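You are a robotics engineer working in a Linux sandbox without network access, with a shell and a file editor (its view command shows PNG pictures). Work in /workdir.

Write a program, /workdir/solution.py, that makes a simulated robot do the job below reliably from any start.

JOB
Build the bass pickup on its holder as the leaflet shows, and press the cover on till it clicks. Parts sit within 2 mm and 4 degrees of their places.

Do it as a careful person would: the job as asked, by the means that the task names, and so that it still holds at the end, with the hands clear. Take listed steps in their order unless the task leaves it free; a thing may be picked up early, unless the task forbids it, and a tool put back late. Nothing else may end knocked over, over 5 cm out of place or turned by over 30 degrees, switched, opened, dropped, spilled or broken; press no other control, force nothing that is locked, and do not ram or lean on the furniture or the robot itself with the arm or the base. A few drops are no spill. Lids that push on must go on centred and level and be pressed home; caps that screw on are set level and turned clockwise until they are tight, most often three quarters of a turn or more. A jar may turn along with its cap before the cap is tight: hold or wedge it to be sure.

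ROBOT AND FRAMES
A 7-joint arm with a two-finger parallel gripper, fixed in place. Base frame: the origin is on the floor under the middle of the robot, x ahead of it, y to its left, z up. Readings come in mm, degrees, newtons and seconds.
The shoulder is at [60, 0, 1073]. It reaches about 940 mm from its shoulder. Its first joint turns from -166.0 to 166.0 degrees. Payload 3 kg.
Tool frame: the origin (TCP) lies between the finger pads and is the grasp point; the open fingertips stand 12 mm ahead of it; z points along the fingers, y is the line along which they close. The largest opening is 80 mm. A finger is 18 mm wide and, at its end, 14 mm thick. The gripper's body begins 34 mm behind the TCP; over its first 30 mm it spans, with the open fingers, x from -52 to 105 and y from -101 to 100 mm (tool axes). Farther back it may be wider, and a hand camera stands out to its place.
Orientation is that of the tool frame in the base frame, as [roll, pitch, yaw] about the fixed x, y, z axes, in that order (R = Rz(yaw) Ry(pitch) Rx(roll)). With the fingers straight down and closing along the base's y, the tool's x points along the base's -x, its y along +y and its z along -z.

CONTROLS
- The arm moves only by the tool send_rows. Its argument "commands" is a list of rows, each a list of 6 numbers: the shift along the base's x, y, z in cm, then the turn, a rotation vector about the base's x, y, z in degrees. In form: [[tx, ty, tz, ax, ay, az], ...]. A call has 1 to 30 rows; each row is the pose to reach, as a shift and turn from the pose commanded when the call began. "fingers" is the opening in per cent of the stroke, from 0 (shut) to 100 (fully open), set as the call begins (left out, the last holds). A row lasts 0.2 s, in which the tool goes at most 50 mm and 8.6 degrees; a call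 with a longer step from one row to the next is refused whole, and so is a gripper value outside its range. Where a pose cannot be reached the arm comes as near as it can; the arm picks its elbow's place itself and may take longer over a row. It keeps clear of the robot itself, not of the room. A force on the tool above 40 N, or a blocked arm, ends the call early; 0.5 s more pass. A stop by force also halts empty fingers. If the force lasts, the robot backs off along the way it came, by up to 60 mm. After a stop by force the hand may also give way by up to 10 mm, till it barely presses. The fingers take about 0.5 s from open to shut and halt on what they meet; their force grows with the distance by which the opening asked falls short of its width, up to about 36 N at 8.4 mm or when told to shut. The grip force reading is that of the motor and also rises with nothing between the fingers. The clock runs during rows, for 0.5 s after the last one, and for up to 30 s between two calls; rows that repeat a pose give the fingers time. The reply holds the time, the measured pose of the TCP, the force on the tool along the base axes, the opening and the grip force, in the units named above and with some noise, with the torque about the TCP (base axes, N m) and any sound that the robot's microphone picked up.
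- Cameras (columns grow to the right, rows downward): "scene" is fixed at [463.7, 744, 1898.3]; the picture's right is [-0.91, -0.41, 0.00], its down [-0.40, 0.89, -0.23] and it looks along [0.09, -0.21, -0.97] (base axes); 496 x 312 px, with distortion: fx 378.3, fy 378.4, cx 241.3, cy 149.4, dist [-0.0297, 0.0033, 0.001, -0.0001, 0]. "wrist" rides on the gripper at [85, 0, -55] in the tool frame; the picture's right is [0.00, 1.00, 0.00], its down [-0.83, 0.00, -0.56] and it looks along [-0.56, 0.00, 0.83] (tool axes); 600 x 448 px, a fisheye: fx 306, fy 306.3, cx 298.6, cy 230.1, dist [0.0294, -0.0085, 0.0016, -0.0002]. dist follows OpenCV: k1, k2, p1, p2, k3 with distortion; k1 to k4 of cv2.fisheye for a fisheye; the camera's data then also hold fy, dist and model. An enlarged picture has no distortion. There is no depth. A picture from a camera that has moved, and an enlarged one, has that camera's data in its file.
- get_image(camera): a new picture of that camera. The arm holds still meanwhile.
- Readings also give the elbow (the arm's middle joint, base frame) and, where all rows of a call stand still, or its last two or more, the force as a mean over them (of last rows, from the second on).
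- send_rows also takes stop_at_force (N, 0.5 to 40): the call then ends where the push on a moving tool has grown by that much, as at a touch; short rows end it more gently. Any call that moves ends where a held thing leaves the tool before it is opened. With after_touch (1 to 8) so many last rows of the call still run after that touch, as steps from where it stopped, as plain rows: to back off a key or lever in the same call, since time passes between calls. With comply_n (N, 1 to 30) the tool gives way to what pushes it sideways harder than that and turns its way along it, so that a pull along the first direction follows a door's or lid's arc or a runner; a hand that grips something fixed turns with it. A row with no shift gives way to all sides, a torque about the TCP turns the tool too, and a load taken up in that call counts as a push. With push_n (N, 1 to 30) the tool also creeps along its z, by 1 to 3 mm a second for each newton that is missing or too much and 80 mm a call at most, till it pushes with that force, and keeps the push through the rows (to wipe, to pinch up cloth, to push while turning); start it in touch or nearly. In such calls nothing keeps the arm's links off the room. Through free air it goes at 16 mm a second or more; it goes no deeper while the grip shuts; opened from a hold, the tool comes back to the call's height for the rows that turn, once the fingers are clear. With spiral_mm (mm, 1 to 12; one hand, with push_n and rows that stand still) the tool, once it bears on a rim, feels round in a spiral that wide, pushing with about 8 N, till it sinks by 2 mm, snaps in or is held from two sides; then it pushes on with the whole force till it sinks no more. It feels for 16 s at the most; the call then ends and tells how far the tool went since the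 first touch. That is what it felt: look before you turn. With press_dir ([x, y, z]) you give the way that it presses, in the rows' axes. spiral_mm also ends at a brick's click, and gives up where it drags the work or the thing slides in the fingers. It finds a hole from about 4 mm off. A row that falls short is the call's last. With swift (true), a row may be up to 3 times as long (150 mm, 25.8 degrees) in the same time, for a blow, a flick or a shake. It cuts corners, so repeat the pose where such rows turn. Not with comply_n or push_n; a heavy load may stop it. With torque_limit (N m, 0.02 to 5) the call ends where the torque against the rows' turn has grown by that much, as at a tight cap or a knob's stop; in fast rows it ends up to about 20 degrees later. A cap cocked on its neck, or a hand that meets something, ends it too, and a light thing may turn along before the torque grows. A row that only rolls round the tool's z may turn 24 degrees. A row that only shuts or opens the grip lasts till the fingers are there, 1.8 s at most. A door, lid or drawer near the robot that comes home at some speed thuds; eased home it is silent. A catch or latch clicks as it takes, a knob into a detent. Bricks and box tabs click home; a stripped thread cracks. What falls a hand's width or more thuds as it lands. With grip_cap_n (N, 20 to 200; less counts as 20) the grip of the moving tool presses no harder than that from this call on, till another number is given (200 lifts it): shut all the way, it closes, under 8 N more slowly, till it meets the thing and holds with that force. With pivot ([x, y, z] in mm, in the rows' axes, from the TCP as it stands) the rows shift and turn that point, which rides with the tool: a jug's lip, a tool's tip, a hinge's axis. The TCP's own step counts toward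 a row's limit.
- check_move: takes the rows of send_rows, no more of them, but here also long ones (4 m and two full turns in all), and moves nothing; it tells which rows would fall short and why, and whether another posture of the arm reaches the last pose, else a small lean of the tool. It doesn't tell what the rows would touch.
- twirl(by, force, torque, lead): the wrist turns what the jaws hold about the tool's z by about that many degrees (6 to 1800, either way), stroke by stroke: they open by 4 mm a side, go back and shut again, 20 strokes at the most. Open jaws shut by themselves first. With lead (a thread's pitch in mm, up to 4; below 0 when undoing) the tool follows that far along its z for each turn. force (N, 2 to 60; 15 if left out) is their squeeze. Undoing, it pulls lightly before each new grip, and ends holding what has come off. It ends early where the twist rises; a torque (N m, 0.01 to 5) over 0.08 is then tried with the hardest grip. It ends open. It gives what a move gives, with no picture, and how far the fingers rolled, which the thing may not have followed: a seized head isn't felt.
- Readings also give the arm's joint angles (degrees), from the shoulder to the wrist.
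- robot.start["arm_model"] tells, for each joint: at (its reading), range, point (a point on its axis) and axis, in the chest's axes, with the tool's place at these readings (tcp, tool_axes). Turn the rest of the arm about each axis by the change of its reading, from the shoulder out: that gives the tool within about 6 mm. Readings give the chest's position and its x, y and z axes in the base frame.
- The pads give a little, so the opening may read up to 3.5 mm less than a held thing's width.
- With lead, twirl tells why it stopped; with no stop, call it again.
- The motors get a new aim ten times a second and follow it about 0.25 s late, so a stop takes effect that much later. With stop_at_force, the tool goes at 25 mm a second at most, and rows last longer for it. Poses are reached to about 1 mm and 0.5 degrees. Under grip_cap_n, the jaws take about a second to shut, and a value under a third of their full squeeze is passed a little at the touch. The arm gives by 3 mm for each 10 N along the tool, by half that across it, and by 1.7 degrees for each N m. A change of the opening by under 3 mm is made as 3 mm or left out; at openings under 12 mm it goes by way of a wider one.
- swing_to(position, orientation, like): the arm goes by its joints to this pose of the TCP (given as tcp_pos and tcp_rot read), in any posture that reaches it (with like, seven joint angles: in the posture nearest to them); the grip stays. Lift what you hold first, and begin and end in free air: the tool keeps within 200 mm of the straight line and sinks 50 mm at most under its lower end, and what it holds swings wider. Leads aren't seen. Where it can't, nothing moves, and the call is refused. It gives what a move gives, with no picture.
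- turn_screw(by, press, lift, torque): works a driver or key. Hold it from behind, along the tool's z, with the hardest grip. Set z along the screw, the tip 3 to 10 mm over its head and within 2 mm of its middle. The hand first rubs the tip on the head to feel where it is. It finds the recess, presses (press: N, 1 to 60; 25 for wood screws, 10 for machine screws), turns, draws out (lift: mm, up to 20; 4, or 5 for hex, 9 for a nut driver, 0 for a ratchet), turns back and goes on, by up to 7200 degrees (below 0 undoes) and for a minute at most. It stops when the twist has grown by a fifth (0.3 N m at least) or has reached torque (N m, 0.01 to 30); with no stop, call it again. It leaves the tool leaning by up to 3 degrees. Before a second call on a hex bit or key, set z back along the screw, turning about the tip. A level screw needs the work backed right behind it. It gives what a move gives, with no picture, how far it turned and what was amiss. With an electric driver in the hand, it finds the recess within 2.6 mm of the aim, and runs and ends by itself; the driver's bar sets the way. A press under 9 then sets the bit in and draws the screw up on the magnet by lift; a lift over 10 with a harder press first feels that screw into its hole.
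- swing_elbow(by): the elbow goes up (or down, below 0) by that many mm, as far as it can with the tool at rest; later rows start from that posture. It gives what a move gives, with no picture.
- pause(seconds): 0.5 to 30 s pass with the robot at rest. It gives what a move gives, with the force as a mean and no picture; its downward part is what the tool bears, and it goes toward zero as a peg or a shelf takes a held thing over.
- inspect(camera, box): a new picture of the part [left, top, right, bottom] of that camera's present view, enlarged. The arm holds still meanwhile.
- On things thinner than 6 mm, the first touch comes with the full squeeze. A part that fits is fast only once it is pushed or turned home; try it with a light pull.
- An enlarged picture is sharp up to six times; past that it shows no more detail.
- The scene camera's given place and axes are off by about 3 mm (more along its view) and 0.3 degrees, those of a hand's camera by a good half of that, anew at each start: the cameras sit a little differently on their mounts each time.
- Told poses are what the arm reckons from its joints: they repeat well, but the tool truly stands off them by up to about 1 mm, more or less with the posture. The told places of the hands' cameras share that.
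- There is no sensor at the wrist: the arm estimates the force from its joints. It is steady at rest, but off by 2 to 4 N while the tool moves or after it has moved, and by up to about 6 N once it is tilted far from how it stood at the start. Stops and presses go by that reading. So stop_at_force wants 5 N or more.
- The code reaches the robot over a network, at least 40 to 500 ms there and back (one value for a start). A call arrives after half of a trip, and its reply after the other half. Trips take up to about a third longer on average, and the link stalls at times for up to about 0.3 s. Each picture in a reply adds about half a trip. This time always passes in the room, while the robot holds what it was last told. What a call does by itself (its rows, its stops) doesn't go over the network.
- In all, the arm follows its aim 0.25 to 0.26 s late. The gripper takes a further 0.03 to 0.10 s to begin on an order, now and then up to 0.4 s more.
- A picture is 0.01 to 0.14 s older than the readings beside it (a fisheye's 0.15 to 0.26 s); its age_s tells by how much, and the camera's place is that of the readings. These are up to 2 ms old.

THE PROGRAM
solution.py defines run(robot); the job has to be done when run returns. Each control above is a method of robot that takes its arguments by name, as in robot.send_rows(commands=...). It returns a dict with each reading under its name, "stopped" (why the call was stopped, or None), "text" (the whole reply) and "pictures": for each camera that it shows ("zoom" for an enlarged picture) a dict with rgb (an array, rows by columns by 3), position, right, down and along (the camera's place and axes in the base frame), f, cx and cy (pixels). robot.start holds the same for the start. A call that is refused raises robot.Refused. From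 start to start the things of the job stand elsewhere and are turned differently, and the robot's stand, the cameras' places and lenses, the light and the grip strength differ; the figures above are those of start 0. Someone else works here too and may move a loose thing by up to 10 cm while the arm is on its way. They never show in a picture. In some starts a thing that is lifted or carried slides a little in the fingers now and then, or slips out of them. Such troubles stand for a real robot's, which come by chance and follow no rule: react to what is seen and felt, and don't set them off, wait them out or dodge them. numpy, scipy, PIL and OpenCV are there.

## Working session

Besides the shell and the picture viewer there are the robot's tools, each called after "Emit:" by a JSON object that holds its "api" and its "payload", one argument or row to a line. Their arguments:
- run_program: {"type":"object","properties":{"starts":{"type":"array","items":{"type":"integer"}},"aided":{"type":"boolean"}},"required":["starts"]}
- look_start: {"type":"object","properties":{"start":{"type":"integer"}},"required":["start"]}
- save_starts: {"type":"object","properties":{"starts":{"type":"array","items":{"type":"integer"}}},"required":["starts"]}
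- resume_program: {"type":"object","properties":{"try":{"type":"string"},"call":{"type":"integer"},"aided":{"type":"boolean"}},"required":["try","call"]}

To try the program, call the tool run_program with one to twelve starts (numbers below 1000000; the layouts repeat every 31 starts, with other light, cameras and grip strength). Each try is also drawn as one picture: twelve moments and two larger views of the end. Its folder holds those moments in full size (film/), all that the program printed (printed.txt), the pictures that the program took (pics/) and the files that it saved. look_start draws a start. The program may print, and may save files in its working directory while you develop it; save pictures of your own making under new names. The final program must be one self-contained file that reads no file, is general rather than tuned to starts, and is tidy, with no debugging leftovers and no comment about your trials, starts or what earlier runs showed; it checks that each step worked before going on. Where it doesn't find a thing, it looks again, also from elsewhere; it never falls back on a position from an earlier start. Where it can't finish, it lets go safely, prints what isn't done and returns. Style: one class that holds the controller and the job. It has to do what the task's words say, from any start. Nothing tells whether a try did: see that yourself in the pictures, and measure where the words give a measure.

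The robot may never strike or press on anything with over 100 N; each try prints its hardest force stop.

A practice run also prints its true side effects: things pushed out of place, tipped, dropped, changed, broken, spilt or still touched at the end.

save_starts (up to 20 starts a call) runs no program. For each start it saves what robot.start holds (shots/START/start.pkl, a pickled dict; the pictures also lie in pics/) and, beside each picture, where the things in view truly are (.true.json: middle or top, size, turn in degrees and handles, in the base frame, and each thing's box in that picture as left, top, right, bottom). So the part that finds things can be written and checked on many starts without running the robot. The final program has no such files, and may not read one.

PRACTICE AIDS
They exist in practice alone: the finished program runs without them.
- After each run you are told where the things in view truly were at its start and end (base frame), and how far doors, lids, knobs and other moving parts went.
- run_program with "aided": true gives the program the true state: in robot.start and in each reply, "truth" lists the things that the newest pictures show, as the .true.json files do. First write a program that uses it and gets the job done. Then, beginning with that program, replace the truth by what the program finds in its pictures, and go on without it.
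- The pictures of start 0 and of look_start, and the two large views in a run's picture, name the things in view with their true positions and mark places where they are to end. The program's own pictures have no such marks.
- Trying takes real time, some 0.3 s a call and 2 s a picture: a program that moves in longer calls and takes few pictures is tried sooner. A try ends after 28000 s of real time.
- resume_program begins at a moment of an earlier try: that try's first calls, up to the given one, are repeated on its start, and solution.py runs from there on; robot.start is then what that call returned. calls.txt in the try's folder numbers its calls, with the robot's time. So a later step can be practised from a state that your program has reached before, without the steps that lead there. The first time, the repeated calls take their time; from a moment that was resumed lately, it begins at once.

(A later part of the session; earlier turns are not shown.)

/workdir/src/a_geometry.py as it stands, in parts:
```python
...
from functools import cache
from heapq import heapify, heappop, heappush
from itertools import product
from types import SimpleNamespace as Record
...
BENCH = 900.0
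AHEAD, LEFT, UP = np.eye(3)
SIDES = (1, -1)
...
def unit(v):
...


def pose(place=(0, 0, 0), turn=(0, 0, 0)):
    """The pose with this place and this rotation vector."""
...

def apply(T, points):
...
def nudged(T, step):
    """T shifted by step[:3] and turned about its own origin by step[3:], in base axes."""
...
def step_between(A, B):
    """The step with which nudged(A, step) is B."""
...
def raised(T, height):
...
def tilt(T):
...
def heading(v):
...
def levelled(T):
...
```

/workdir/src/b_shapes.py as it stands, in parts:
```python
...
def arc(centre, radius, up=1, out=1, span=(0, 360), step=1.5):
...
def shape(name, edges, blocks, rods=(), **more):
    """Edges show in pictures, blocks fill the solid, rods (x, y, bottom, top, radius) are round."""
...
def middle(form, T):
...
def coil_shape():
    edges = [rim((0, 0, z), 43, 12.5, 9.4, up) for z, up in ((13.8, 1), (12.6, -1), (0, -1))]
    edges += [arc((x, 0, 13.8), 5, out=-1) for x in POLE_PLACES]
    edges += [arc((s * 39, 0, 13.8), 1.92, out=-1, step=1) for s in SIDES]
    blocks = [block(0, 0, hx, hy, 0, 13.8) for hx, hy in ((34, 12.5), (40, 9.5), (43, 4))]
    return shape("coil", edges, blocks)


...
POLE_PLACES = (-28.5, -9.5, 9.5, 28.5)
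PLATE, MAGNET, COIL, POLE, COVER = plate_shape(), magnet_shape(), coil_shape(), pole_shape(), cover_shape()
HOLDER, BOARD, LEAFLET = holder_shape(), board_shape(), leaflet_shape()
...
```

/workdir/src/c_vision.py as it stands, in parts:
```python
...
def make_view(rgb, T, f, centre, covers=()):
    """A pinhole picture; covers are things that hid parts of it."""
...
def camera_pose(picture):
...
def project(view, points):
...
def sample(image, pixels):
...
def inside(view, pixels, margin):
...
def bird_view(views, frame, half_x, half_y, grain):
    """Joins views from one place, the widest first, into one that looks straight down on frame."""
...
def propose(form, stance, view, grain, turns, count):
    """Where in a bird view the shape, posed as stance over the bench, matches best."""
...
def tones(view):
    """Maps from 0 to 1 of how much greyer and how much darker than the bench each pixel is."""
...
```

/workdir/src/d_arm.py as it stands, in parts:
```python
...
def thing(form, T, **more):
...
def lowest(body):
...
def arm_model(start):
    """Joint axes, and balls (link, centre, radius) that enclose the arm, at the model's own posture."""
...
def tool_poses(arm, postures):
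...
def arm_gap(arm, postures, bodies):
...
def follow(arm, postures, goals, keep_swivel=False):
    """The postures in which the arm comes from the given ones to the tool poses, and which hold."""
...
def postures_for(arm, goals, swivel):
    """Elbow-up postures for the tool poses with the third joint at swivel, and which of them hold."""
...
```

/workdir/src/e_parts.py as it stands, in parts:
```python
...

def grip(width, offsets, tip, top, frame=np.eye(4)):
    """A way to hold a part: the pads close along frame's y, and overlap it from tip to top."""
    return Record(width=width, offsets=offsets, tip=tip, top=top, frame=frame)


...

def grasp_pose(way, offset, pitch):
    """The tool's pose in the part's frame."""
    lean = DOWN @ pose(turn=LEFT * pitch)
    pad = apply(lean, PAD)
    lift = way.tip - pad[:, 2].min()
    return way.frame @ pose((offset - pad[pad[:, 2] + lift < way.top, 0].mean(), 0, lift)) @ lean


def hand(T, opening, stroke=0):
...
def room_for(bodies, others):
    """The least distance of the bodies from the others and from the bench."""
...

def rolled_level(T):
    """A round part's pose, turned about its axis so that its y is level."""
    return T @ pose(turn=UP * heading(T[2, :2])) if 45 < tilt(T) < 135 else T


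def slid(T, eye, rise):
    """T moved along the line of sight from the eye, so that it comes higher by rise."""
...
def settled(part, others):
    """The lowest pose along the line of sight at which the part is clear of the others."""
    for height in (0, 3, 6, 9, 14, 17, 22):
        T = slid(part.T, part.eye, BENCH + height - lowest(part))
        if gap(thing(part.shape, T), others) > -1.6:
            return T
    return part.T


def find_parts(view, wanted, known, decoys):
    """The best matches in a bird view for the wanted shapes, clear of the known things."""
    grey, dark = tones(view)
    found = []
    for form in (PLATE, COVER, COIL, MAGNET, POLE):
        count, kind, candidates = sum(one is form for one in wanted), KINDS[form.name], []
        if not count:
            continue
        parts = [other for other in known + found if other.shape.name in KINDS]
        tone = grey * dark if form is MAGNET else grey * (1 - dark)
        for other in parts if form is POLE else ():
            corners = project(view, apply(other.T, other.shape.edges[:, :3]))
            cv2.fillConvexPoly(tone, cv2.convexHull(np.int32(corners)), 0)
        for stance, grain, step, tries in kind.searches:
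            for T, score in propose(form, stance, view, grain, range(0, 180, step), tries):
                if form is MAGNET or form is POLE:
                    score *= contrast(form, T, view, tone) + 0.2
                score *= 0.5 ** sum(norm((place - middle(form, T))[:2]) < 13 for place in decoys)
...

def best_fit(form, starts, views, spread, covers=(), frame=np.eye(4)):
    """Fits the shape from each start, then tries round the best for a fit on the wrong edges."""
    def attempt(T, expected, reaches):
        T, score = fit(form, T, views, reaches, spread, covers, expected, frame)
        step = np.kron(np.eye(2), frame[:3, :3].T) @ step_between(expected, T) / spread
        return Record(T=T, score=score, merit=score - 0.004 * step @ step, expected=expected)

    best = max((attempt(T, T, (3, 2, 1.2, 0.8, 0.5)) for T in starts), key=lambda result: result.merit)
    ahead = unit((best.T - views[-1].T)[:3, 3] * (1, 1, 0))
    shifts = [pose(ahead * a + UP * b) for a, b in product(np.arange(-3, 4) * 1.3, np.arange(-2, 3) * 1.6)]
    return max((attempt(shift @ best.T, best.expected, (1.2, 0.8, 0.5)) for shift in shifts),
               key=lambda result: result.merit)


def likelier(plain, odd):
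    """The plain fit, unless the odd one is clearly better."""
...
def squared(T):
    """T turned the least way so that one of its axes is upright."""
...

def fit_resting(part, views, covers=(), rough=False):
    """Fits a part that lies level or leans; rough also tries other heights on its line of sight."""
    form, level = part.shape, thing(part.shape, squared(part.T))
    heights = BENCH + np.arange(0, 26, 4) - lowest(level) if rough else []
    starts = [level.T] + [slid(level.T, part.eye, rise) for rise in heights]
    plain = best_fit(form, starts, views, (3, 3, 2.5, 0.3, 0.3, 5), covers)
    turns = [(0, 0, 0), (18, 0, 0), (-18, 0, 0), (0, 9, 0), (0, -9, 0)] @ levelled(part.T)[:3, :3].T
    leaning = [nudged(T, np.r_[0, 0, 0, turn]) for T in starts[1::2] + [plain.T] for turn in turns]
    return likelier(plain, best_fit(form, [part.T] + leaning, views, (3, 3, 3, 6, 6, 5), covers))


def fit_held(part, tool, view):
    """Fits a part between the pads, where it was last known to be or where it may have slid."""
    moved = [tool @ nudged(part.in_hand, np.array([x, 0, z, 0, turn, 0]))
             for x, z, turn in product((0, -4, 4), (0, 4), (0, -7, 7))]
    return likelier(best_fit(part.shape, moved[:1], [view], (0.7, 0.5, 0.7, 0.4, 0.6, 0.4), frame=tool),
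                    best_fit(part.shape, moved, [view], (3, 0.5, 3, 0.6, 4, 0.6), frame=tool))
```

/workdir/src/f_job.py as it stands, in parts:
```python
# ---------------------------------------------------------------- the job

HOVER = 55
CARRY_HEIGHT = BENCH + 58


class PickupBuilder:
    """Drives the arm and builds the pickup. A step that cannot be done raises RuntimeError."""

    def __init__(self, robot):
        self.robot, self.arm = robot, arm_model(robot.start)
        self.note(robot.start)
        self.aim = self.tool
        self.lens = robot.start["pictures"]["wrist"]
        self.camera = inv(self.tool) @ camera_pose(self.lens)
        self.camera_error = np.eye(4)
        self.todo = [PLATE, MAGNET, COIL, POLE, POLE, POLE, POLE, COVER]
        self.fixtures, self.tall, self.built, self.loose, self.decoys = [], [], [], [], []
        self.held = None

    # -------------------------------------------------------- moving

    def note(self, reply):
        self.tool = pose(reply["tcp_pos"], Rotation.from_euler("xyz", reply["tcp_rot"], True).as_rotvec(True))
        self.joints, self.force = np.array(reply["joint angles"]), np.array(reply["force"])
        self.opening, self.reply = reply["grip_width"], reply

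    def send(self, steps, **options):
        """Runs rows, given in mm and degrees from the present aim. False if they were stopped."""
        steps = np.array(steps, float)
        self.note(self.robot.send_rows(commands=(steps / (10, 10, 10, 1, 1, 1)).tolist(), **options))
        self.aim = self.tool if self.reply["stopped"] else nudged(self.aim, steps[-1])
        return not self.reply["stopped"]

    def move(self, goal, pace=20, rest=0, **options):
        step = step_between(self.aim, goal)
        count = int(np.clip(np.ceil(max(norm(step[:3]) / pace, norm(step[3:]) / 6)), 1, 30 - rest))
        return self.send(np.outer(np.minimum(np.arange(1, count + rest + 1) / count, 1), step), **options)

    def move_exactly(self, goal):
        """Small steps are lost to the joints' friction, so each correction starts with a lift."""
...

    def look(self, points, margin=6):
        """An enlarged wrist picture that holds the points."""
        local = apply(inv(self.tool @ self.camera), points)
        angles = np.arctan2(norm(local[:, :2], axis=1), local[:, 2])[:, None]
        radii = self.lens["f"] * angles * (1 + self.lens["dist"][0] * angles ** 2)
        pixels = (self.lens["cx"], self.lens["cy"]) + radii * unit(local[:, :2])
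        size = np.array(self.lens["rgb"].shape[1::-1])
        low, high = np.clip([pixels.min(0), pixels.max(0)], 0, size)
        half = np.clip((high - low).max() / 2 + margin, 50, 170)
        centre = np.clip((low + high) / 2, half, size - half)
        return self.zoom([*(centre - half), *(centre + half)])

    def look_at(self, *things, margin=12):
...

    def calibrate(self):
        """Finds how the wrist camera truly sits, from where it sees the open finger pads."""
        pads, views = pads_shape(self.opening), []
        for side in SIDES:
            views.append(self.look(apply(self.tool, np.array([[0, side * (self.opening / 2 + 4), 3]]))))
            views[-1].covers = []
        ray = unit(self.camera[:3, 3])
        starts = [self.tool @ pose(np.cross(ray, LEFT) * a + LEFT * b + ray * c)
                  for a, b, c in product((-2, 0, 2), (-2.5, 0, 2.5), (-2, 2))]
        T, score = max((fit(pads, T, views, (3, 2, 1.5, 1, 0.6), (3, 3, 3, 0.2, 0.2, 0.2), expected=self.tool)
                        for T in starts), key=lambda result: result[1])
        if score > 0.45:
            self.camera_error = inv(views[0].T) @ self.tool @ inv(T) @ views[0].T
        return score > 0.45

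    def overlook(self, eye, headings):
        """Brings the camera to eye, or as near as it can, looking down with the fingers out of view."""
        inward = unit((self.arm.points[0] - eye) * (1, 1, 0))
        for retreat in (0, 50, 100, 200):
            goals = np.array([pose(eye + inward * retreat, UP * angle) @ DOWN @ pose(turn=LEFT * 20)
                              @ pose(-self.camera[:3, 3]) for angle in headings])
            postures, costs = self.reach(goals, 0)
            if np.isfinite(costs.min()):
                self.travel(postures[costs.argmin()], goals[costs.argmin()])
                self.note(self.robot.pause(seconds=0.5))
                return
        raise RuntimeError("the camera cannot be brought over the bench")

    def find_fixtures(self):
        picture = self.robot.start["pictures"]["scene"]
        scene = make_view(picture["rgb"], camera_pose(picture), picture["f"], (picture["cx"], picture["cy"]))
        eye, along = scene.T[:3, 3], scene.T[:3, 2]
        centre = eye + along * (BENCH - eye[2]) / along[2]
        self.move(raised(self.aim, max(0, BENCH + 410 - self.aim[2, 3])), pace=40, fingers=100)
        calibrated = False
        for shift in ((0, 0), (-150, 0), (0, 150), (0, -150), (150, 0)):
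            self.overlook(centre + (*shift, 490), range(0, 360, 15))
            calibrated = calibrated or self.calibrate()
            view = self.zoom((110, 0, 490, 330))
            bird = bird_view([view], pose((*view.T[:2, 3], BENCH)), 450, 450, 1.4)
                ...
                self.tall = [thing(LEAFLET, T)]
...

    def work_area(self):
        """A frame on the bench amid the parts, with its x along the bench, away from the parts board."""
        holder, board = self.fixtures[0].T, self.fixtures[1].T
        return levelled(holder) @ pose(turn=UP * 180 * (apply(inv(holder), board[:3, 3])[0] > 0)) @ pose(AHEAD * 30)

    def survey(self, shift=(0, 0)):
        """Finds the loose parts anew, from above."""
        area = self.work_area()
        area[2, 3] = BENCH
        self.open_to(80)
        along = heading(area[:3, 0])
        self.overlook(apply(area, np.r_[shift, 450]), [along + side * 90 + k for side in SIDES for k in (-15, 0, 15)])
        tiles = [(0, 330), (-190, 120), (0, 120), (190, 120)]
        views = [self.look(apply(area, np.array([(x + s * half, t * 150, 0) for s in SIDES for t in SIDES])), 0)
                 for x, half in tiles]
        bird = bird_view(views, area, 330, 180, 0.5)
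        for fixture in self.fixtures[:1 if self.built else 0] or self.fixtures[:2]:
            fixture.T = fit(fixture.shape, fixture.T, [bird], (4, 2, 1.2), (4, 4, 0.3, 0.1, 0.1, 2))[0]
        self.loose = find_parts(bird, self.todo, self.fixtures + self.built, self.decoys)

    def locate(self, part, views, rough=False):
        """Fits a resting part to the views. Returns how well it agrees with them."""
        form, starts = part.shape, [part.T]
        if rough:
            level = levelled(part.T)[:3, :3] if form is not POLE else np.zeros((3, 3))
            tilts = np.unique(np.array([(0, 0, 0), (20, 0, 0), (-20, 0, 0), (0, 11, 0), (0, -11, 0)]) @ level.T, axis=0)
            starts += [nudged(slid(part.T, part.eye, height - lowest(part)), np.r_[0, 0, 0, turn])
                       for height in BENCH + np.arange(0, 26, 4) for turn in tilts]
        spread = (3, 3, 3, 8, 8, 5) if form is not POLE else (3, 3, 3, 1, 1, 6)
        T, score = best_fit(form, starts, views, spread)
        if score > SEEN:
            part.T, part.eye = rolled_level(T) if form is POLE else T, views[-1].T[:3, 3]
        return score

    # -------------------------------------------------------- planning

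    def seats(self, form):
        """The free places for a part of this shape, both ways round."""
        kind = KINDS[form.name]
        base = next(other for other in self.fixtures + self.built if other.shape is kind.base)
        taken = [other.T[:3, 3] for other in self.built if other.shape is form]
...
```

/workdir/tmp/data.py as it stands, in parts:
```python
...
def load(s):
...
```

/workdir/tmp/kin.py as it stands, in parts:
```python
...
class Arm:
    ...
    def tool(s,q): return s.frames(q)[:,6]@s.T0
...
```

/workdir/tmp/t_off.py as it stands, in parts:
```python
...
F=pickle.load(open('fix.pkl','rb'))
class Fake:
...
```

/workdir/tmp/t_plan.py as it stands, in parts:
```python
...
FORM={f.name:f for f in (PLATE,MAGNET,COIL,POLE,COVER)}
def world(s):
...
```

```bash
cd /workdir; ls runs | tail -30; cat tmp/t_plan.py tmp/t_off.py tmp/t_fit.py
```

```text
011_start3
011_start4
011_start5
011_start6
011_start7
011_start8
011_start9
012_start12
012_start13
012_start14
012_start15
012_start16
012_start17
012_start18
012_start19
012_start20
012_start21
013_start22
013_start23
013_start24
013_start25
013_start26
013_start27
013_start28
013_start29
013_start30
014_start10
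015_start21
015_start3
016_start3
from data import *
from t_off import Fake,F,Pool
FORM={f.name:f for f in (PLATE,MAGNET,COIL,POLE,COVER)}
def world(s):
    B=PickupBuilder(Fake(s)); B.tall=[thing(LEAFLET,F[s]['leaflet'])]; B.fixtures=[thing(HOLDER,F[s]['holder']),thing(BOARD,F[s]['parts board'])]+B.tall
    B.loose=[thing(FORM[n],T,eye=e) for n,T,e in pickle.load(open(f'loose{s}.pkl','rb'))]
    area=B.work_area(); along=heading(area[:3,0])
    goals=np.array([pose((*area[:2,3],1350),UP*(along+k))@DOWN@pose(turn=LEFT*20)@pose(-B.camera[:3,3]) for k in (90,-90,75,105,-75,-105)]); q,c=B.reach(goals,0); B.joints=q[c.argmin()]
    return B
def route(B,q):
    try: n=len(B.route(q))
    except RuntimeError: n='X'
    B.joints=q; return n
def one(s):
    B=world(s); o=f'{s}'; t=time.process_time()
    for form in B.todo:
        part=[p for p in B.loose if p.shape is form][0]; kind=KINDS[form.name]; pick=B.plan(part); seats=B.seats(form)[0]
        if pick is None: o+=f' | {form.name[:3]} NONE{len(list(B.picks(part)))}'; T=seats[0]
        else:
            B.opening=80; n1=route(B,pick.posture); pl=B.best_place(part,pick,seats,kind.entry+20,kind.drop); T=pl.T
            B.held=part; part.in_hand=inv(pick.grasp); B.opening=pick.way.width; B.loose.remove(part); n2=route(B,pl.posture); B.held=None
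            pitch=np.degrees(np.arcsin(-(pick.tool[2,0])))
            if abs(pitch)>12 or n1!=1 or n2!=1 or pick.cost>3.5: o+=f" | {form.name[:3]} p{-pitch:.0f} c{pick.cost:.1f} sw{pick.posture[2]:.0f} n{n1}{n2}"
        if part in B.loose: B.loose.remove(part)
        part.T=T; B.built.append(part)
    return o+f' {time.process_time()-t:.0f}s'
if __name__=='__main__': print('\n'.join(Pool(2).map(one,list(map(int,sys.argv[1:])) or [k for k in range(31) if k!=13])))
from data import *
from multiprocessing import Pool
cv2.setNumThreads(1)
F=pickle.load(open('fix.pkl','rb'))
class Fake:
    Refused=RuntimeError
    def __init__(s,k): s.start=pickle.load(open(f'/workdir/shots/{k}/start.pkl','rb'))
def builder(s):
    from t_parts import bird
    B=PickupBuilder(Fake(s)); B.tall=[thing(LEAFLET,F[s]['leaflet'])]; B.fixtures=[thing(HOLDER,F[s]['holder']),thing(BOARD,F[s]['parts board'])]+B.tall
    b,V,T=bird(s)
    if b is None: return None,T
    b.covers=B.tall
    B.loose=find_parts(b,B.todo,B.fixtures,[apply(B.fixtures[0].T,LEFT*k*47) for k in SIDES]); return B,T
def one(s):
    t=time.time(); B,T=builder(s)
    if B is None: return ''
    o=f'{s} {time.time()-t:.0f}s'
    for p in B.loose:
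        m=middle(p.shape,p.T); c=[x for x in T if x['name']==p.shape.name and norm(m[:2]-x['centre'][:2])<12]
        o+=f" {p.shape.name[:3]}{'_' if tilt(p.T)>45 else ''}:{p.score*100:.0f}"+(('' if norm(m-c[0]['centre'])<3.5 else str((m-c[0]['centre']).round().astype(int))) if c else '?')
    pickle.dump([(p.shape.name,p.T,p.eye) for p in B.loose],open(f'/workdir/tmp/loose{s}.pkl','wb'))
    return o
if __name__=='__main__': print('\n'.join(Pool(2).map(one,list(map(int,sys.argv[1:])) or range(31))))
from show import *
np.set_printoptions(precision=2,suppress=True)
ims=[]
for r,ks in (('015_start21',(8,26,27,0)),('015_start3',(0,9,20,27,34,53))):
    d,view=loadrun(r)
    for k in ks:
        f=d['log'][k]; v=view(f['views'][-1]); form=FORM[f['name']]; t=time.time()
        p=thing(form,f['start'],eye=d['views'][3]['T'][:3,3]); R=fit_resting(p,[v],rough=len(f['starts'])>1)
        print(r,k,form.name,'%.2f %.2f'%(f['score'],R.score),R.T[:3,3],'%.1f'%tilt(R.T),'%.1fs'%(time.time()-t))
        if k in (8,26): ims.append(draw(v,[(form,R.T)],.9))
for r,ks in (('015_start21',(3,10,12,24,29,31)),('015_start3',(4,6,11,13,22,24,29,31,36,38,55,57))):
    d,view=loadrun(r); M=inv(d['views'][2]['tool'])@d['views'][2]['T']
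    for k in ks:
        f=d['log'][k]; v=view(f['views'][-1]); form=FORM[f['name']]; t=time.time(); tool=v.T@inv(M); v.covers=hand(tool,v.opening)[:2]
        H=inv(tool)@f['start']; N=pose(H[:3,3]*(1,0,1))@pose(turn=LEFT*np.degrees(np.arcsin(-H[0,2])))@DOWN@pose(turn=UP*180*(H[0,0]<0))
        p=thing(form,None,in_hand=N); R=fit_held(p,tool,v)
        print(r,k,form.name,'%.2f %.2f'%(f['score'],R.score),N[:3,3],step_between(N,inv(tool)@R.T),'%.1fs'%(time.time()-t))
        if (k in (10,24,29) and r[-1]=='1') or k==38: ims.append(draw(v,[(form,R.T)],.9))
montage(ims,3)
```

View /workdir/start0/pics/000_scene.png

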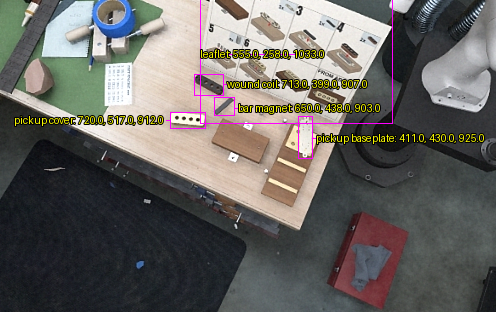

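```bash
cd /workdir/tmp && cat > t_far.py <<'EOF'
from t_plan import *
np.set_printoptions(precision=0,suppress=True,linewidth=200)
def one(a):
    s,form=a; form=FORM[form]; B=world(s); p=[p for p in B.loose if p.shape is form][0]; way=KINDS[form.name].grips[0]
    r=(p.T[:3,3]-B.arm.points[0])*(1,1,0); ax=(heading(p.T[:3,0])-heading(r)+90)%180-90
    T=pose(p.T[:3,3],UP*(heading(r)+ax)); o=f'{s} {form.name} r{norm(r):.0f} axis{ax:.0f} z{p.T[2,3]:.0f}:'
    sw=np.arange(-90,91,6)
    for mis in (0,15,30,45,60,-15,-30,-45,-60):
        best=(-99,)
        for off,pitch in product((0,-15,15,-28,28,-36,36),(20,30,38,44,50,56,62)):
            for sgn in (0,180):
                G=T@pose((off,0,0),UP*(mis+sgn))@grasp_pose(way,0,pitch)
                if G[:3,2]@r<0: continue
                if room_for(hand(G,60),[])<0.5: continue
                gs=np.repeat([G],len(sw),0); q,ok=postures_for(B.arm,gs,sw)
                if ok.any():
                    g=arm_gap(B.arm,q,B.tall); g[~ok]=-99; k=g.argmax()
                    best=max(best,(round(g[k]),off,pitch,sw[k]))
        if best[0]>-99: o+=f' m{mis}{tuple(int(x) for x in best)}'.replace(', ',',')
    return o
C=[(0,'coil'),(6,'coil'),(6,'cover'),(7,'cover'),(11,'cover'),(12,'cover'),(14,'cover'),(29,'cover'),(19,'magnet'),(19,'coil'),(25,'coil'),(27,'coil'),(27,'cover')]
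if __name__=='__main__': print('\n'.join(Pool(2).map(one,C)))
EOF
time python t_far.py
```

```text
0 coil r766 axis-36 z900: m0(29,-36,20,-30) m15(19,-36,20,-18) m30(12,-36,20,-18) m45(-1,0,20,0) m60(-25,-28,20,30) m-15(42,-28,30,-48) m-30(62,-28,44,-18) m-45(77,-36,30,-48) m-60(10,-36,20,-18)
6 coil r779 axis-82 z900: m0(8,-36,50,-84) m15(38,-36,44,-78) m30(42,-36,38,-72) m45(41,-36,38,-66) m60(39,-36,38,-66) m-15(4,-36,20,0) m-30(13,-36,20,-6) m-45(19,-36,30,-18) m-60(21,-28,30,-24)
6 cover r877 axis86 z900: m45(-16,15,56,-78) m60(3,36,50,-78) m-30(-28,-15,56,54) m-45(-34,36,56,-42) m-60(-9,36,56,-78)
7 cover r569 axis-52 z900: m0(55,-36,20,-72) m15(44,-36,20,-84) m30(35,-36,20,-66) m45(29,-36,20,-54) m60(8,-36,20,-6) m-15(72,-36,38,-72) m-30(88,-36,30,-60) m-45(28,-36,20,-84) m-60(32,-36,20,-90)
11 cover r882 axis82 z900: m45(-3,-28,56,-78) m60(16,15,50,-78) m-30(-29,0,56,54) m-45(-10,36,56,-78) m-60(13,15,56,-72)
12 cover r832 axis85 z900: m30(11,28,50,-84) m45(38,36,44,-78) m60(47,15,44,-78) m-15(-23,28,50,72) m-30(-18,36,44,6) m-45(-1,36,56,-72) m-60(30,36,50,-78)
14 cover r833 axis50 z900: m0(4,-36,38,-6) m15(-10,-36,30,0) m30(-31,-36,44,48) m60(24,-36,50,-84) m-15(13,-36,44,-12) m-30(21,-15,50,-78) m-45(27,-36,56,-66) m-60(18,-36,30,-12)
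29 cover r817 axis86 z900: m15(55,-36,44,-72) m30(87,28,30,-72) m45(89,36,30,-54) m60(98,36,20,-72) m-15(12,36,38,-66) m-30(66,36,44,-72) m-45(88,36,30,-72) m-60(79,-15,38,-60)
19 magnet r836 axis39 z900: m0(15,-36,38,0) m15(3,-36,30,6) m30(-15,-36,30,12) m60(0,-36,50,-84) m-15(37,-36,50,-72) m-30(44,-36,50,-66) m-45(20,-36,30,-6) m-60(58,-36,38,-72)
19 coil r870 axis37 z900: m0(-13,-36,50,-6) m15(-25,-36,44,-6) m30(-25,-36,50,66) m-15(-4,-36,50,0) m-30(-15,-36,30,6) m-45(-6,-36,30,0) m-60(15,-36,44,-78)
25 coil r887 axis-64 z900: m15(-5,-36,50,-78) m30(4,-36,50,-72) m45(6,-36,44,-72) m60(-27,-36,38,0) m-60(-29,-28,50,36)
27 coil r832 axis66 z900: m0(-24,15,50,66) m45(36,-36,44,-78) m60(55,-36,38,-78) m-15(-10,36,50,-78) m-30(28,36,50,-72) m-45(44,36,50,-66) m-60(13,-15,50,-42)
27 cover r928 axis-75 z900: m60(-21,-36,56,-72)
real	0m12.534s
user	0m23.915s
sys	0m0.064s
```

```bash
cd /workdir/tmp && cat m1.py; sed -n 1,30p t_parts.py; grep -h "fit#" ../runs/015_start3/printed.txt | awk '{print $3,$6}' | tr '\n' ';' | cut -c1-1500
```

```text
from t_parts import *
ims=[]
for s in map(int,sys.argv[1:]):
    b,V,T=bird(s); im=cv2.resize(np.clip(b.rgb,0,255).astype('u1')[:,:,::-1],None,fx=.6,fy=.6,interpolation=cv2.INTER_AREA)[30:-30]
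    im=np.ascontiguousarray(im); cv2.putText(im,str(s),(5,25),0,.9,(0,0,255),2); ims.append(im)
montage(ims,2)
from data import *
from multiprocessing import Pool
cv2.setNumThreads(1)
F=pickle.load(open('fix.pkl','rb'))
def bird(s):
    L,T=load(s); V=[toview(l[1]) for l in L if l[0] in('base','tile')]
    if not V: return None,None,T
    b=bird_view(V,F[s]['holder']@pose(turn=UP*180*((inv(F[s]['holder'])@F[s]['leaflet'])[1,3]<0))@pose((-30,0,0)),330,180,.5)
    return b,V,T
def one(s):
    b,V,T=bird(s); t=time.time(); R=[]
    if b is None: return s,R,T,0
    for form,stance,grain,turns,n in ((PLATE,pose(UP*10),1.5,range(0,180,4),4),(MAGNET,pose(UP*8),1.2,range(0,180,5),6),(MAGNET,pose((0,3,8),(90,0,0)),1.2,range(0,180,5),4),(COIL,pose(),1.2,range(0,180,4),3),(COVER,pose(),1.2,range(0,180,4),3),(POLE,pose(),.7,[0],24),(POLE,pose((-9.5,0,4.76),(0,90,0)),1,range(0,180,12),10)):
        for k,(P,sc) in enumerate(propose(form,stance,b,grain,turns,n)):
            Q,f=fit(form,P,[b],(3,2,1.5,1),(4,4,8,8,8,4) if form is not POLE else (3,3,1,.1,.1,5))
            mid=apply(Q,UP*form.size[2]/2)
            ok=[x for x in T if x['name']==form.name and norm(mid[:2]-x['centre'][:2])<7]
            R.append(dict(name=form.name,side=tilt(stance)>45,k=k,sc=sc,f=f,T=Q,P=P,ok=ok[0] if ok else None))
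    return s,R,T,time.time()-t
if __name__=='__main__':
    res=Pool(2).map(one,range(31)); pickle.dump(res,open('cand.pkl','wb'))
    for s,R,T,t in res:
        o=f'{s} {t:.0f}s'
        for name,side in (('baseplate',0),('magnet',0),('magnet',1),('coil',0),('cover',0),('pole piece',0),('pole piece',1)):
            r=[x for x in R if x['name']==name and x['side']==side]
            if not r: continue
            g=[x for x in r if x['ok']]; bad=[x for x in r if not x['ok']]
            o+=f" |{name[:3]} "+' '.join(f"{x['sc']*100:.0f},{x['f']*100:.0f}" for x in g[:4 if name=='pole piece' and not side else 1])+(f" x{max(x['sc'] for x in bad)*100:.0f},{max(x['f'] for x in bad)*100:.0f}" if bad else '')
        print(o)
basepl 0.60;basepl 0.64;basepl 0.63;basepl n1;basepl 0.58;holder 0.38;basepl 0.59;holder 0.70;basepl 0.60;magnet 0.83;magnet n1;magnet 0.58;basepl 0.62;magnet 0.57;basepl 0.78;magnet 0.73;basepl 0.61;magnet 0.56;basepl 0.79;magnet 0.82;coil 0.63;coil n1;coil 0.64;basepl 0.42;coil 0.65;basepl 0.79;coil 0.78;pole n8;pole 27];pole n12;coil 0.77;pole n12;coil 0.73;pole n1;pole n8;pole 32];pole n12;coil 0.80;pole n12;coil 0.85;pole n12;coil 0.78;pole n12;coil 0.86;pole n12;coil 0.79;pole n12;coil 0.84;pole n12;coil 0.78;pole n12;coil 0.86;pole n1;pole n8;pole 43];pole n12;coil 0.82;pole n12;coil 0.88;pole n12;coil 0.84;pole n12;coil 0.89;pole n12;coil 0.80;pole n12;coil 0.85;pole n12;coil 0.79;pole n12;coil 0.86;pole n1;pole n8;pole 54];pole n12;coil 0.86;pole n12;coil 0.79;pole n1;cover 0.53;cover n1;cover 0.49;cover n1;cover 0.45;coil 0.32;cover 0.45;coil 0.49;cover 0.19;
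```

```bash
cd /workdir/tmp && python m1.py 7 17 20 24 9 27 28 18
```

```text
(no output)
```

View /workdir/tmp/a.png

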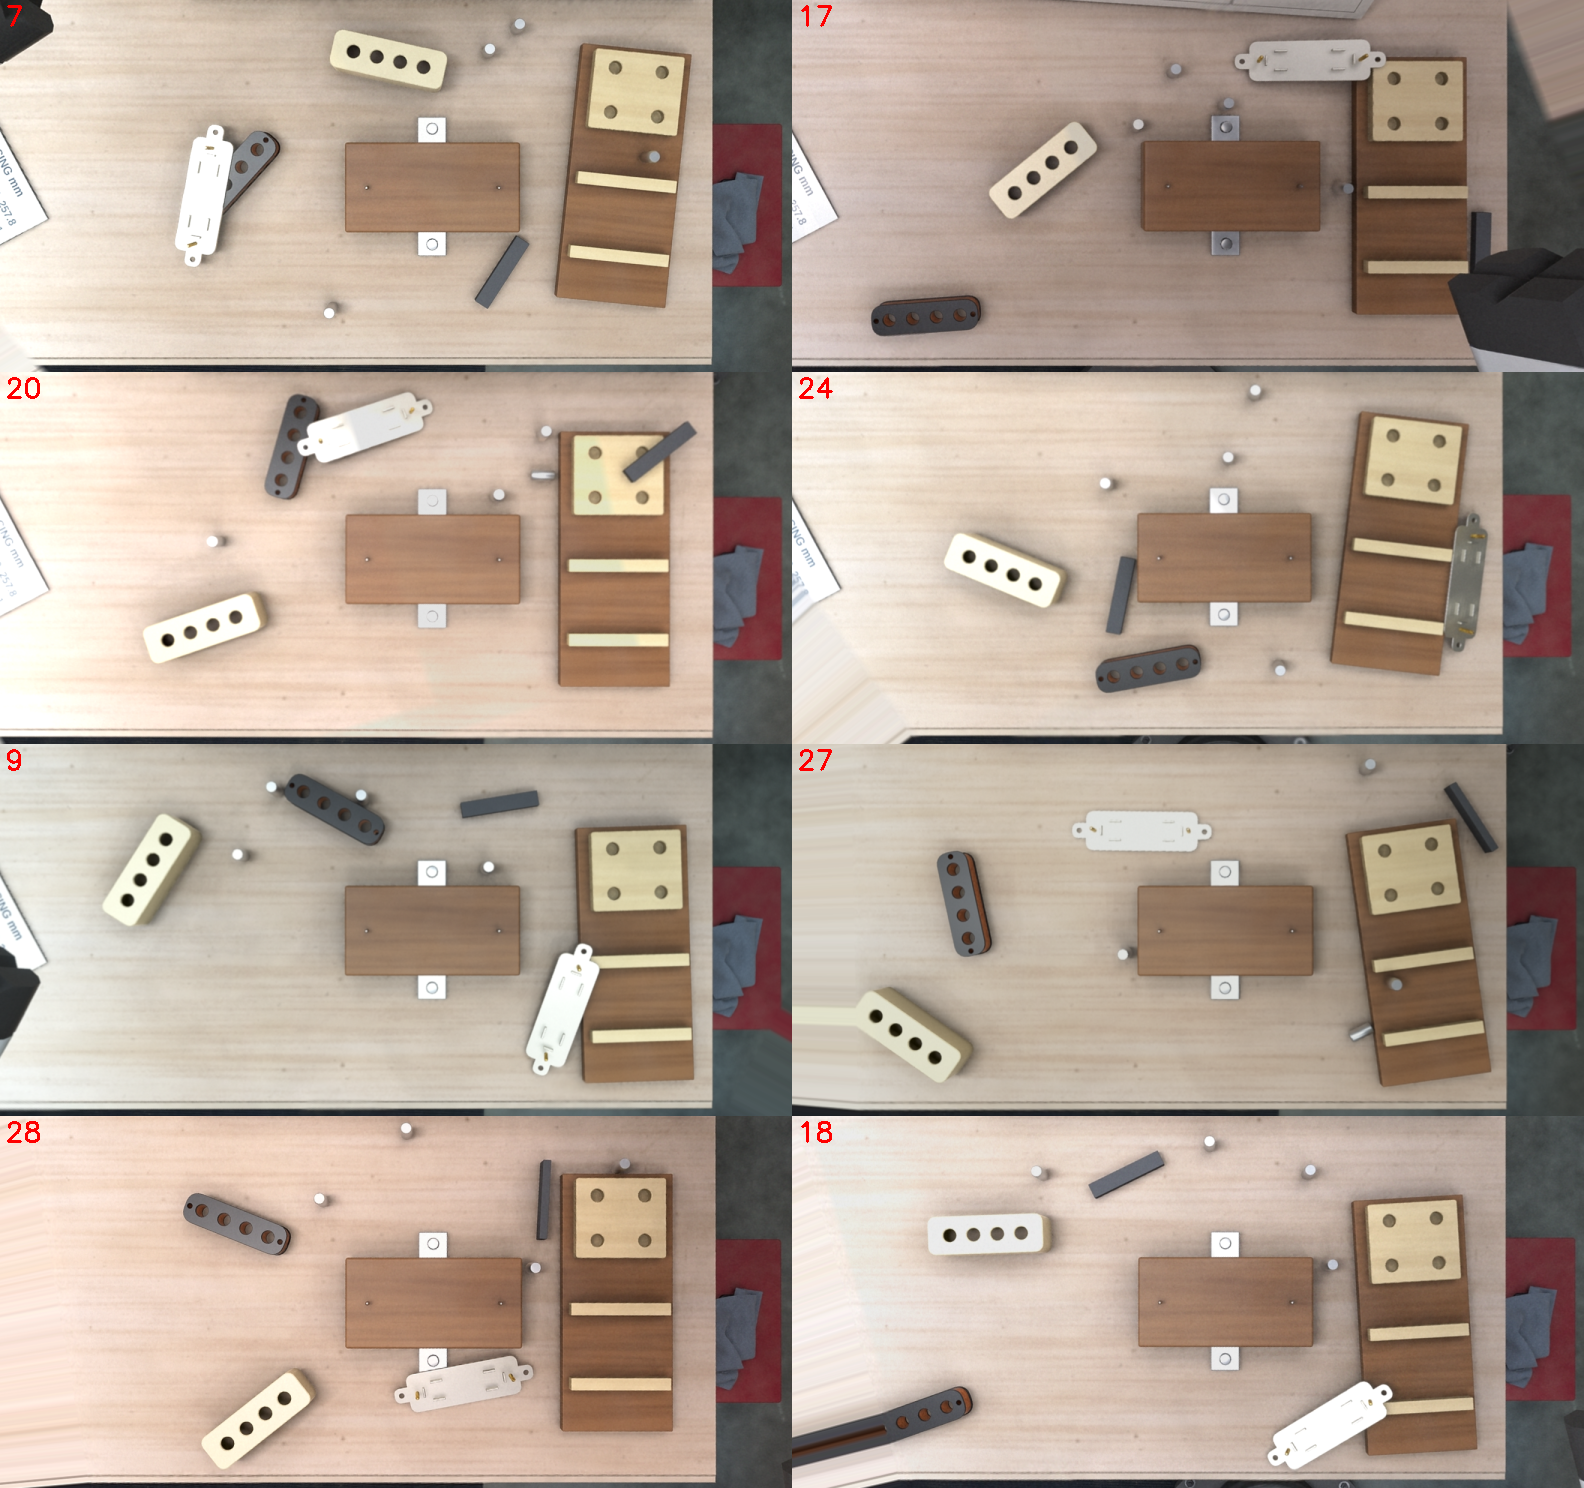

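```bash
cd /workdir && cp -r src tmp/src_ctx3 && python - <<'EOF'
import re
p='src/b_shapes.py'; s=open(p).read()
s=s.replace("for z, up in ((13.8, 1), (12.6, -1), (0, -1))]","for z, up in ((13.5, 1), (12.6, -1), (0, -1))]")
s=s.replace("arc((x, 0, 13.8), 5, out=-1)","arc((x, 0, 13.5), 5.05, out=-1)").replace("arc((s * 39, 0, 13.8), 1.92, out=-1, step=1)","arc((s * 39, 0, 13.5), 1.97, out=-1, step=1)")
open(p,'w').write(s)

p='src/e_parts.py'; s=open(p).read()
a=s.index('def grip(');b=s.index('def grasp_pose')
s=s[:a]+'''def grip(width, offsets, tip, top, frame=np.eye(4), firm=True):
    """A way to hold a part: the pads close along frame's y, and overlap it from tip to top.

    A grip that is not firm serves only to bring the part to a better place.
    """
    return Record(width=width, offsets=offsets, tip=tip, top=top, frame=frame, firm=firm)


def spins(step, flip=False):
    turns = [pose(turn=UP * angle) for angle in range(0, 360, step)]
    return turns + [pose(UP * flip, AHEAD * 180) @ T for T in turns if flip]


QUARTER = pose(turn=UP * 90)
MAGNET_ON_EDGE = pose((0, 3, 6.25), AHEAD * 90)
POLE_LYING = pose((-9.5, 0, 4.76), LEFT * 90)

# base: what the part is set on; seats: its places there; entry: how far over its seat it first
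# touches; drop: how far over its seat it is let go; alike: turns that leave it the same; pitch: the
# tool's best pitch; lean: how aslant it may be set down; back: the height of the face to press on;
# searches: stance, grain, turn step and count of matches; least: the match that a search needs.
KINDS = {
    PLATE.name: Record(
        base=HOLDER, seats=[(0, 0, 22)], entry=8, drop=0, alike=spins(180), pitch=10, lean=3, back=2,
        grips=[grip(16.9, (-21.8, 21.8), 2.6, 6.1)]
        + [grip(3, (0,), 7, 15, pose(AHEAD * 39) @ turn, firm=False) for turn in spins(45)],
        searches=[(pose(UP * 10), 1.5, 4, 3)], least=0.27),
    MAGNET.name: Record(
        base=PLATE, seats=[(0, 0, 2)], entry=4.5, drop=0, alike=spins(180, 6), pitch=20, lean=28, back=6,
        grips=[grip(12.5, (0, -5, 5, -14, 14, -23, 23), 0.8, 6),
               grip(64, (0, -4, 4), 0.8, 6, QUARTER, firm=False),
               grip(64, (0, -4, 4), 2, 12.5, inv(MAGNET_ON_EDGE) @ QUARTER, firm=False)],
        searches=[(pose(UP * 8), 1.2, 5, 20), (raised(MAGNET_ON_EDGE, 2), 1.2, 5, 20)], least=0.14),
    COIL.name: Record(
        base=PLATE, seats=[(0, 0, 8)], entry=8.5, drop=0, alike=spins(180, 13.8), pitch=20, lean=3, back=13.8,
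        grips=[grip(25, (0, -12, 12, -24, 24), 0.8, 13.8)],
        searches=[(pose(), 1.2, 4, 4)], least=0.28),
    POLE.name: Record(
        base=COIL, seats=[(x, 0, 0) for x in POLE_PLACES], entry=14, drop=4, alike=spins(20, 19.05),
        pitch=28, lean=13, back=None,
        grips=[grip(9.5, (0, -3, 3), 10.8, 18.4), grip(9.5, (0, -6, 6, -9, 9), 0.8, 6, inv(POLE_LYING), firm=False)],
        searches=[(pose(), 0.7, 180, 60), (POLE_LYING, 1, 12, 150)], least=0.1),
    COVER.name: Record(
        base=COIL, seats=[(0, 0, -6)], entry=20.5, drop=0, alike=spins(180), pitch=10, lean=3, back=23.4,
        grips=[grip(30.8, (0, -12, 12, -24, 24), 9, 22.8)],
        searches=[(pose(), 1.2, 4, 4)], least=0.4),
}
PAD = np.array([(x, 0, z) for x in np.linspace(-8.8, 8.8, 12) for z in np.linspace(-6, 12, 12)])
PITCHES = (-28, -20, -10, 0, 10, 20, 28, 36, 44, 50, 56)


'''+s[b:]
s=s.replace('''def rolled_level(T):''','''def set_down_pose(form, pick):
    """The most upright pose, over the origin, in which the grasp sets the part on the bench, or None."""
    poses = [DOWN @ pose(turn=LEFT * pitch) @ inv(pick.grasp) for pitch in range(-32, 65, 2)]
    for T in sorted((T for T in poses if lean_of(T) < KINDS[form.name].lean), key=lean_of):
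        T = pose(UP * (BENCH - lowest(thing(form, T))) - middle(form, T) * (1, 1, 0)) @ T
        if room_for(hand(T @ pick.grasp, pick.way.width), []) > 0.5:
            return T
    return None


def lean_of(T):
    return min(tilt(T), 180 - tilt(T))


def rolled_level(T):''')
s=s.replace("for height in (0, 3, 6, 9, 14, 17, 22):","for height in (0, 3, 6, 9, 14, 17, 22, 24, 30, 38, 44):")
a=s.index('def fit_resting');b=s.index('def fit_held')
s=s[:a]+'''def guesses(part, view):
    """The part's supposed pose, and the poses near it in which its shape matches the view."""
    form, centre = part.shape, middle(part.shape, part.T)
    bird, poses = bird_view([view], pose((*centre[:2], BENCH)), 110, 110, 0.5), [part.T]
    for stance, grain, step, _ in KINDS[form.name].searches:
        stance = raised(stance, lowest(part) - BENCH - lowest(thing(form, stance)))
        found = [T for T, _ in propose(form, stance, bird, grain, range(0, 180, step), 30)]
        poses += [T for T in found if norm((middle(form, T) - centre)[:2]) < 12 + form.size[0] / 2][:2]
    return poses


def fit_resting(part, views, covers=(), rough=False):
    """Fits a part that lies level or leans; rough also tries other stances, places and heights."""
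    form, starts = part.shape, [squared(part.T)]
    if rough:
        levels = [thing(form, squared(T)) for T in guesses(part, views[-1])]
        eyes = [part.eye] + [views[-1].T[:3, 3]] * len(levels)
        heights = np.r_[BENCH:max(BENCH + 26, lowest(part) + 8):4]
        starts += [slid(one.T, eye, height - lowest(one)) for one, eye in zip(levels, eyes) for height in heights]
    plain = best_fit(form, starts, views, (3, 3, 2.5, 0.3, 0.3, 5), covers)
    turns = [(0, 0, 0), (18, 0, 0), (-18, 0, 0), (0, 9, 0), (0, -9, 0)] @ levelled(part.T)[:3, :3].T
    leaning = [nudged(T, np.r_[0, 0, 0, turn]) for T in starts[1:8:2] + [plain.T] for turn in turns]
    return likelier(plain, best_fit(form, [part.T] + leaning, views, (3, 3, 3, 6, 6, 5), covers))


'''+s[b:]
s=s.replace('''        parts = [other for other in known + found if other.shape.name in KINDS]
''','''        parts = found + [other for other in known if other.shape.name in KINDS and form is POLE]
''')
open(p,'w').write(s)

p='src/f_job.py'; s=open(p).read()
seeing=s[s.index('    def calibrate(self)'):s.index('    def overlook')]
fixt=s[s.index('    def find_fixtures'):s.index('    def work_area')]
new='''# ---------------------------------------------------------------- the job

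ORDER = [PLATE, MAGNET, COIL, POLE, POLE, POLE, POLE, COVER]
HOVER = 55
SEEN = 0.33
VIEWPOINTS = [(0, 0), (-110, 0), (110, 0), (0, 90), (0, -90)]
PULLS = [apply(turn, AHEAD * length) for turn in spins(24) for length in (25, 55, 90, 130)]


class PickupBuilder:
    """Drives the arm and builds the pickup.

    InterruptedError stands for a mishap that another try can mend, RuntimeError for one that ends the job.
    """

    def __init__(self, robot):
        self.robot, self.arm = robot, arm_model(robot.start)
        self.held = self.bare = None
        self.note(robot.start)
        self.aim = self.tool
        self.lens = robot.start["pictures"]["wrist"]
        self.camera = inv(self.tool) @ camera_pose(self.lens)
        self.camera_error = np.eye(4)
        self.fixtures, self.tall, self.built, self.loose, self.decoys = [], [], [], [], []
        self.viewpoints = cycle(VIEWPOINTS)

    # -------------------------------------------------------- moving

    def note(self, reply, aim=None, touching=False):
        """Takes in the readings after a call, and checks that the arm arrived and still holds its part."""
        self.tool = pose(reply["tcp_pos"], Rotation.from_euler("xyz", reply["tcp_rot"], True).as_rotvec(True))
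        self.joints, self.opening, self.reply = np.array(reply["joint angles"]), reply["grip_width"], reply
        if aim is not None:
            self.aim = self.tool if reply["stopped"] else aim
        if self.held and self.opening < max(0.5, self.held.pick.way.width - 4.5):
            self.held = None
            raise InterruptedError("the part slipped out of the fingers")
        if aim is not None and reply["stopped"] and not touching:
            raise InterruptedError(f"the arm was stopped: {reply['stopped']}")

    def send(self, steps, opening=None, **options):
        """Runs rows, given in mm and degrees from the present aim."""
        steps = np.array(steps, float)
        if opening is not None:
            options["fingers"] = float(np.clip(opening / 0.8, 0, 100))
        reply = self.robot.send_rows(commands=(steps / (10, 10, 10, 1, 1, 1)).tolist(), **options)
        self.note(reply, nudged(self.aim, steps[-1]), "stop_at_force" in options)

    def move(self, goal, pace=16, rest=0, **options):
        step = step_between(self.aim, goal)
        count = int(np.clip(np.ceil(max(norm(step[:3]) / pace, norm(step[3:]) / 6)), 1, 30 - rest))
        self.send(np.outer(np.minimum(np.arange(1, count + rest + 1) / count, 1), step), **options)

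    def feel(self, goal, force=7, pace=2):
        """Moves slowly till the tool meets something. Returns how far over the goal it ended."""
        self.move(goal, pace, stop_at_force=force)
        return self.tool[2, 3] - goal[2, 3]

    def line_up(self, goal):
        """Brings the held part's ends over those of the goal pose.

        Small steps are lost to the joints' friction, so each correction starts with a lift.
        """
        ends = np.outer(SIDES, AHEAD * self.held.shape.size[0])
        self.move(goal @ inv(self.held.in_hand), rest=3)
        for _ in range(6):
            miss = apply(goal, ends) - apply(self.tool @ self.held.in_hand, ends)
            if norm(miss[:, :2], axis=1).max() < 0.3:
                break
            step = 0.6 * step_between(self.tool, goal @ inv(self.held.in_hand))
            self.send([step + (0, 0, 3, 0, 0, 0)] + [step] * 4)

    def set_fingers(self, opening):
        if abs(opening - self.opening) > 1:
            self.send(np.zeros((2, 6)), opening)

    def swing(self, posture, T=None):
        T = tool_poses(self.arm, posture)[0] if T is None else T
        turn = Rotation.from_matrix(T[:3, :3]).as_euler("xyz", degrees=True)
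        try:
            reply = self.robot.swing_to(position=T[:3, 3].tolist(), orientation=turn.tolist(), like=posture.tolist())
        except self.robot.Refused as refusal:
            if abs(posture - self.joints).max() < 20:
                raise InterruptedError(f"a swing was refused: {refusal}") from refusal
            self.swing((self.joints + posture) / 2)
            self.swing(posture, T)
        else:
            self.note(reply, T)

    def things(self, but=None):
        return [other for other in self.fixtures + self.built + self.loose if other is not but]

    def bodies_at(self, T):
        carried = [thing(self.held.shape, T @ self.held.in_hand)] if self.held else []
        return hand(T, self.opening) + carried

    def route(self, goal):
        """Postures by which the arm swings to the goal posture without touching anything."""
        ends, others = np.array([self.joints, goal]), self.things()
        shifts = [(0, 25), (0, 60), (0, 120), (60, 120), (0, 220), (120, 220), (200, 350)]
        between = np.repeat(np.linspace(*ends, 5), len(shifts), 0)
        lifted = [pose(unit((self.arm.points[0] - T[:3, 3]) * (1, 1, 0)) * back + UP * rise) @ T
                  for T, (back, rise) in zip(tool_poses(self.arm, between), cycle(shifts))]
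        vias, reached = follow(self.arm, between, lifted, keep_swivel=True)
        nodes = np.vstack([ends, vias[reached]])
        arm_room = min(20, arm_gap(self.arm, ends, self.tall).min() - 2)
        hand_room = min(8, *(room_for(self.bodies_at(T), others) - 1 for T in tool_poses(self.arm, ends)))

        def is_clear(a, b):
            postures = np.linspace(nodes[a], nodes[b], int(abs(nodes[a] - nodes[b]) @ (4, 4, 2, 3, 2, 2, 1) / 10) + 3)
            return arm_gap(self.arm, postures, self.tall).min() > arm_room and all(
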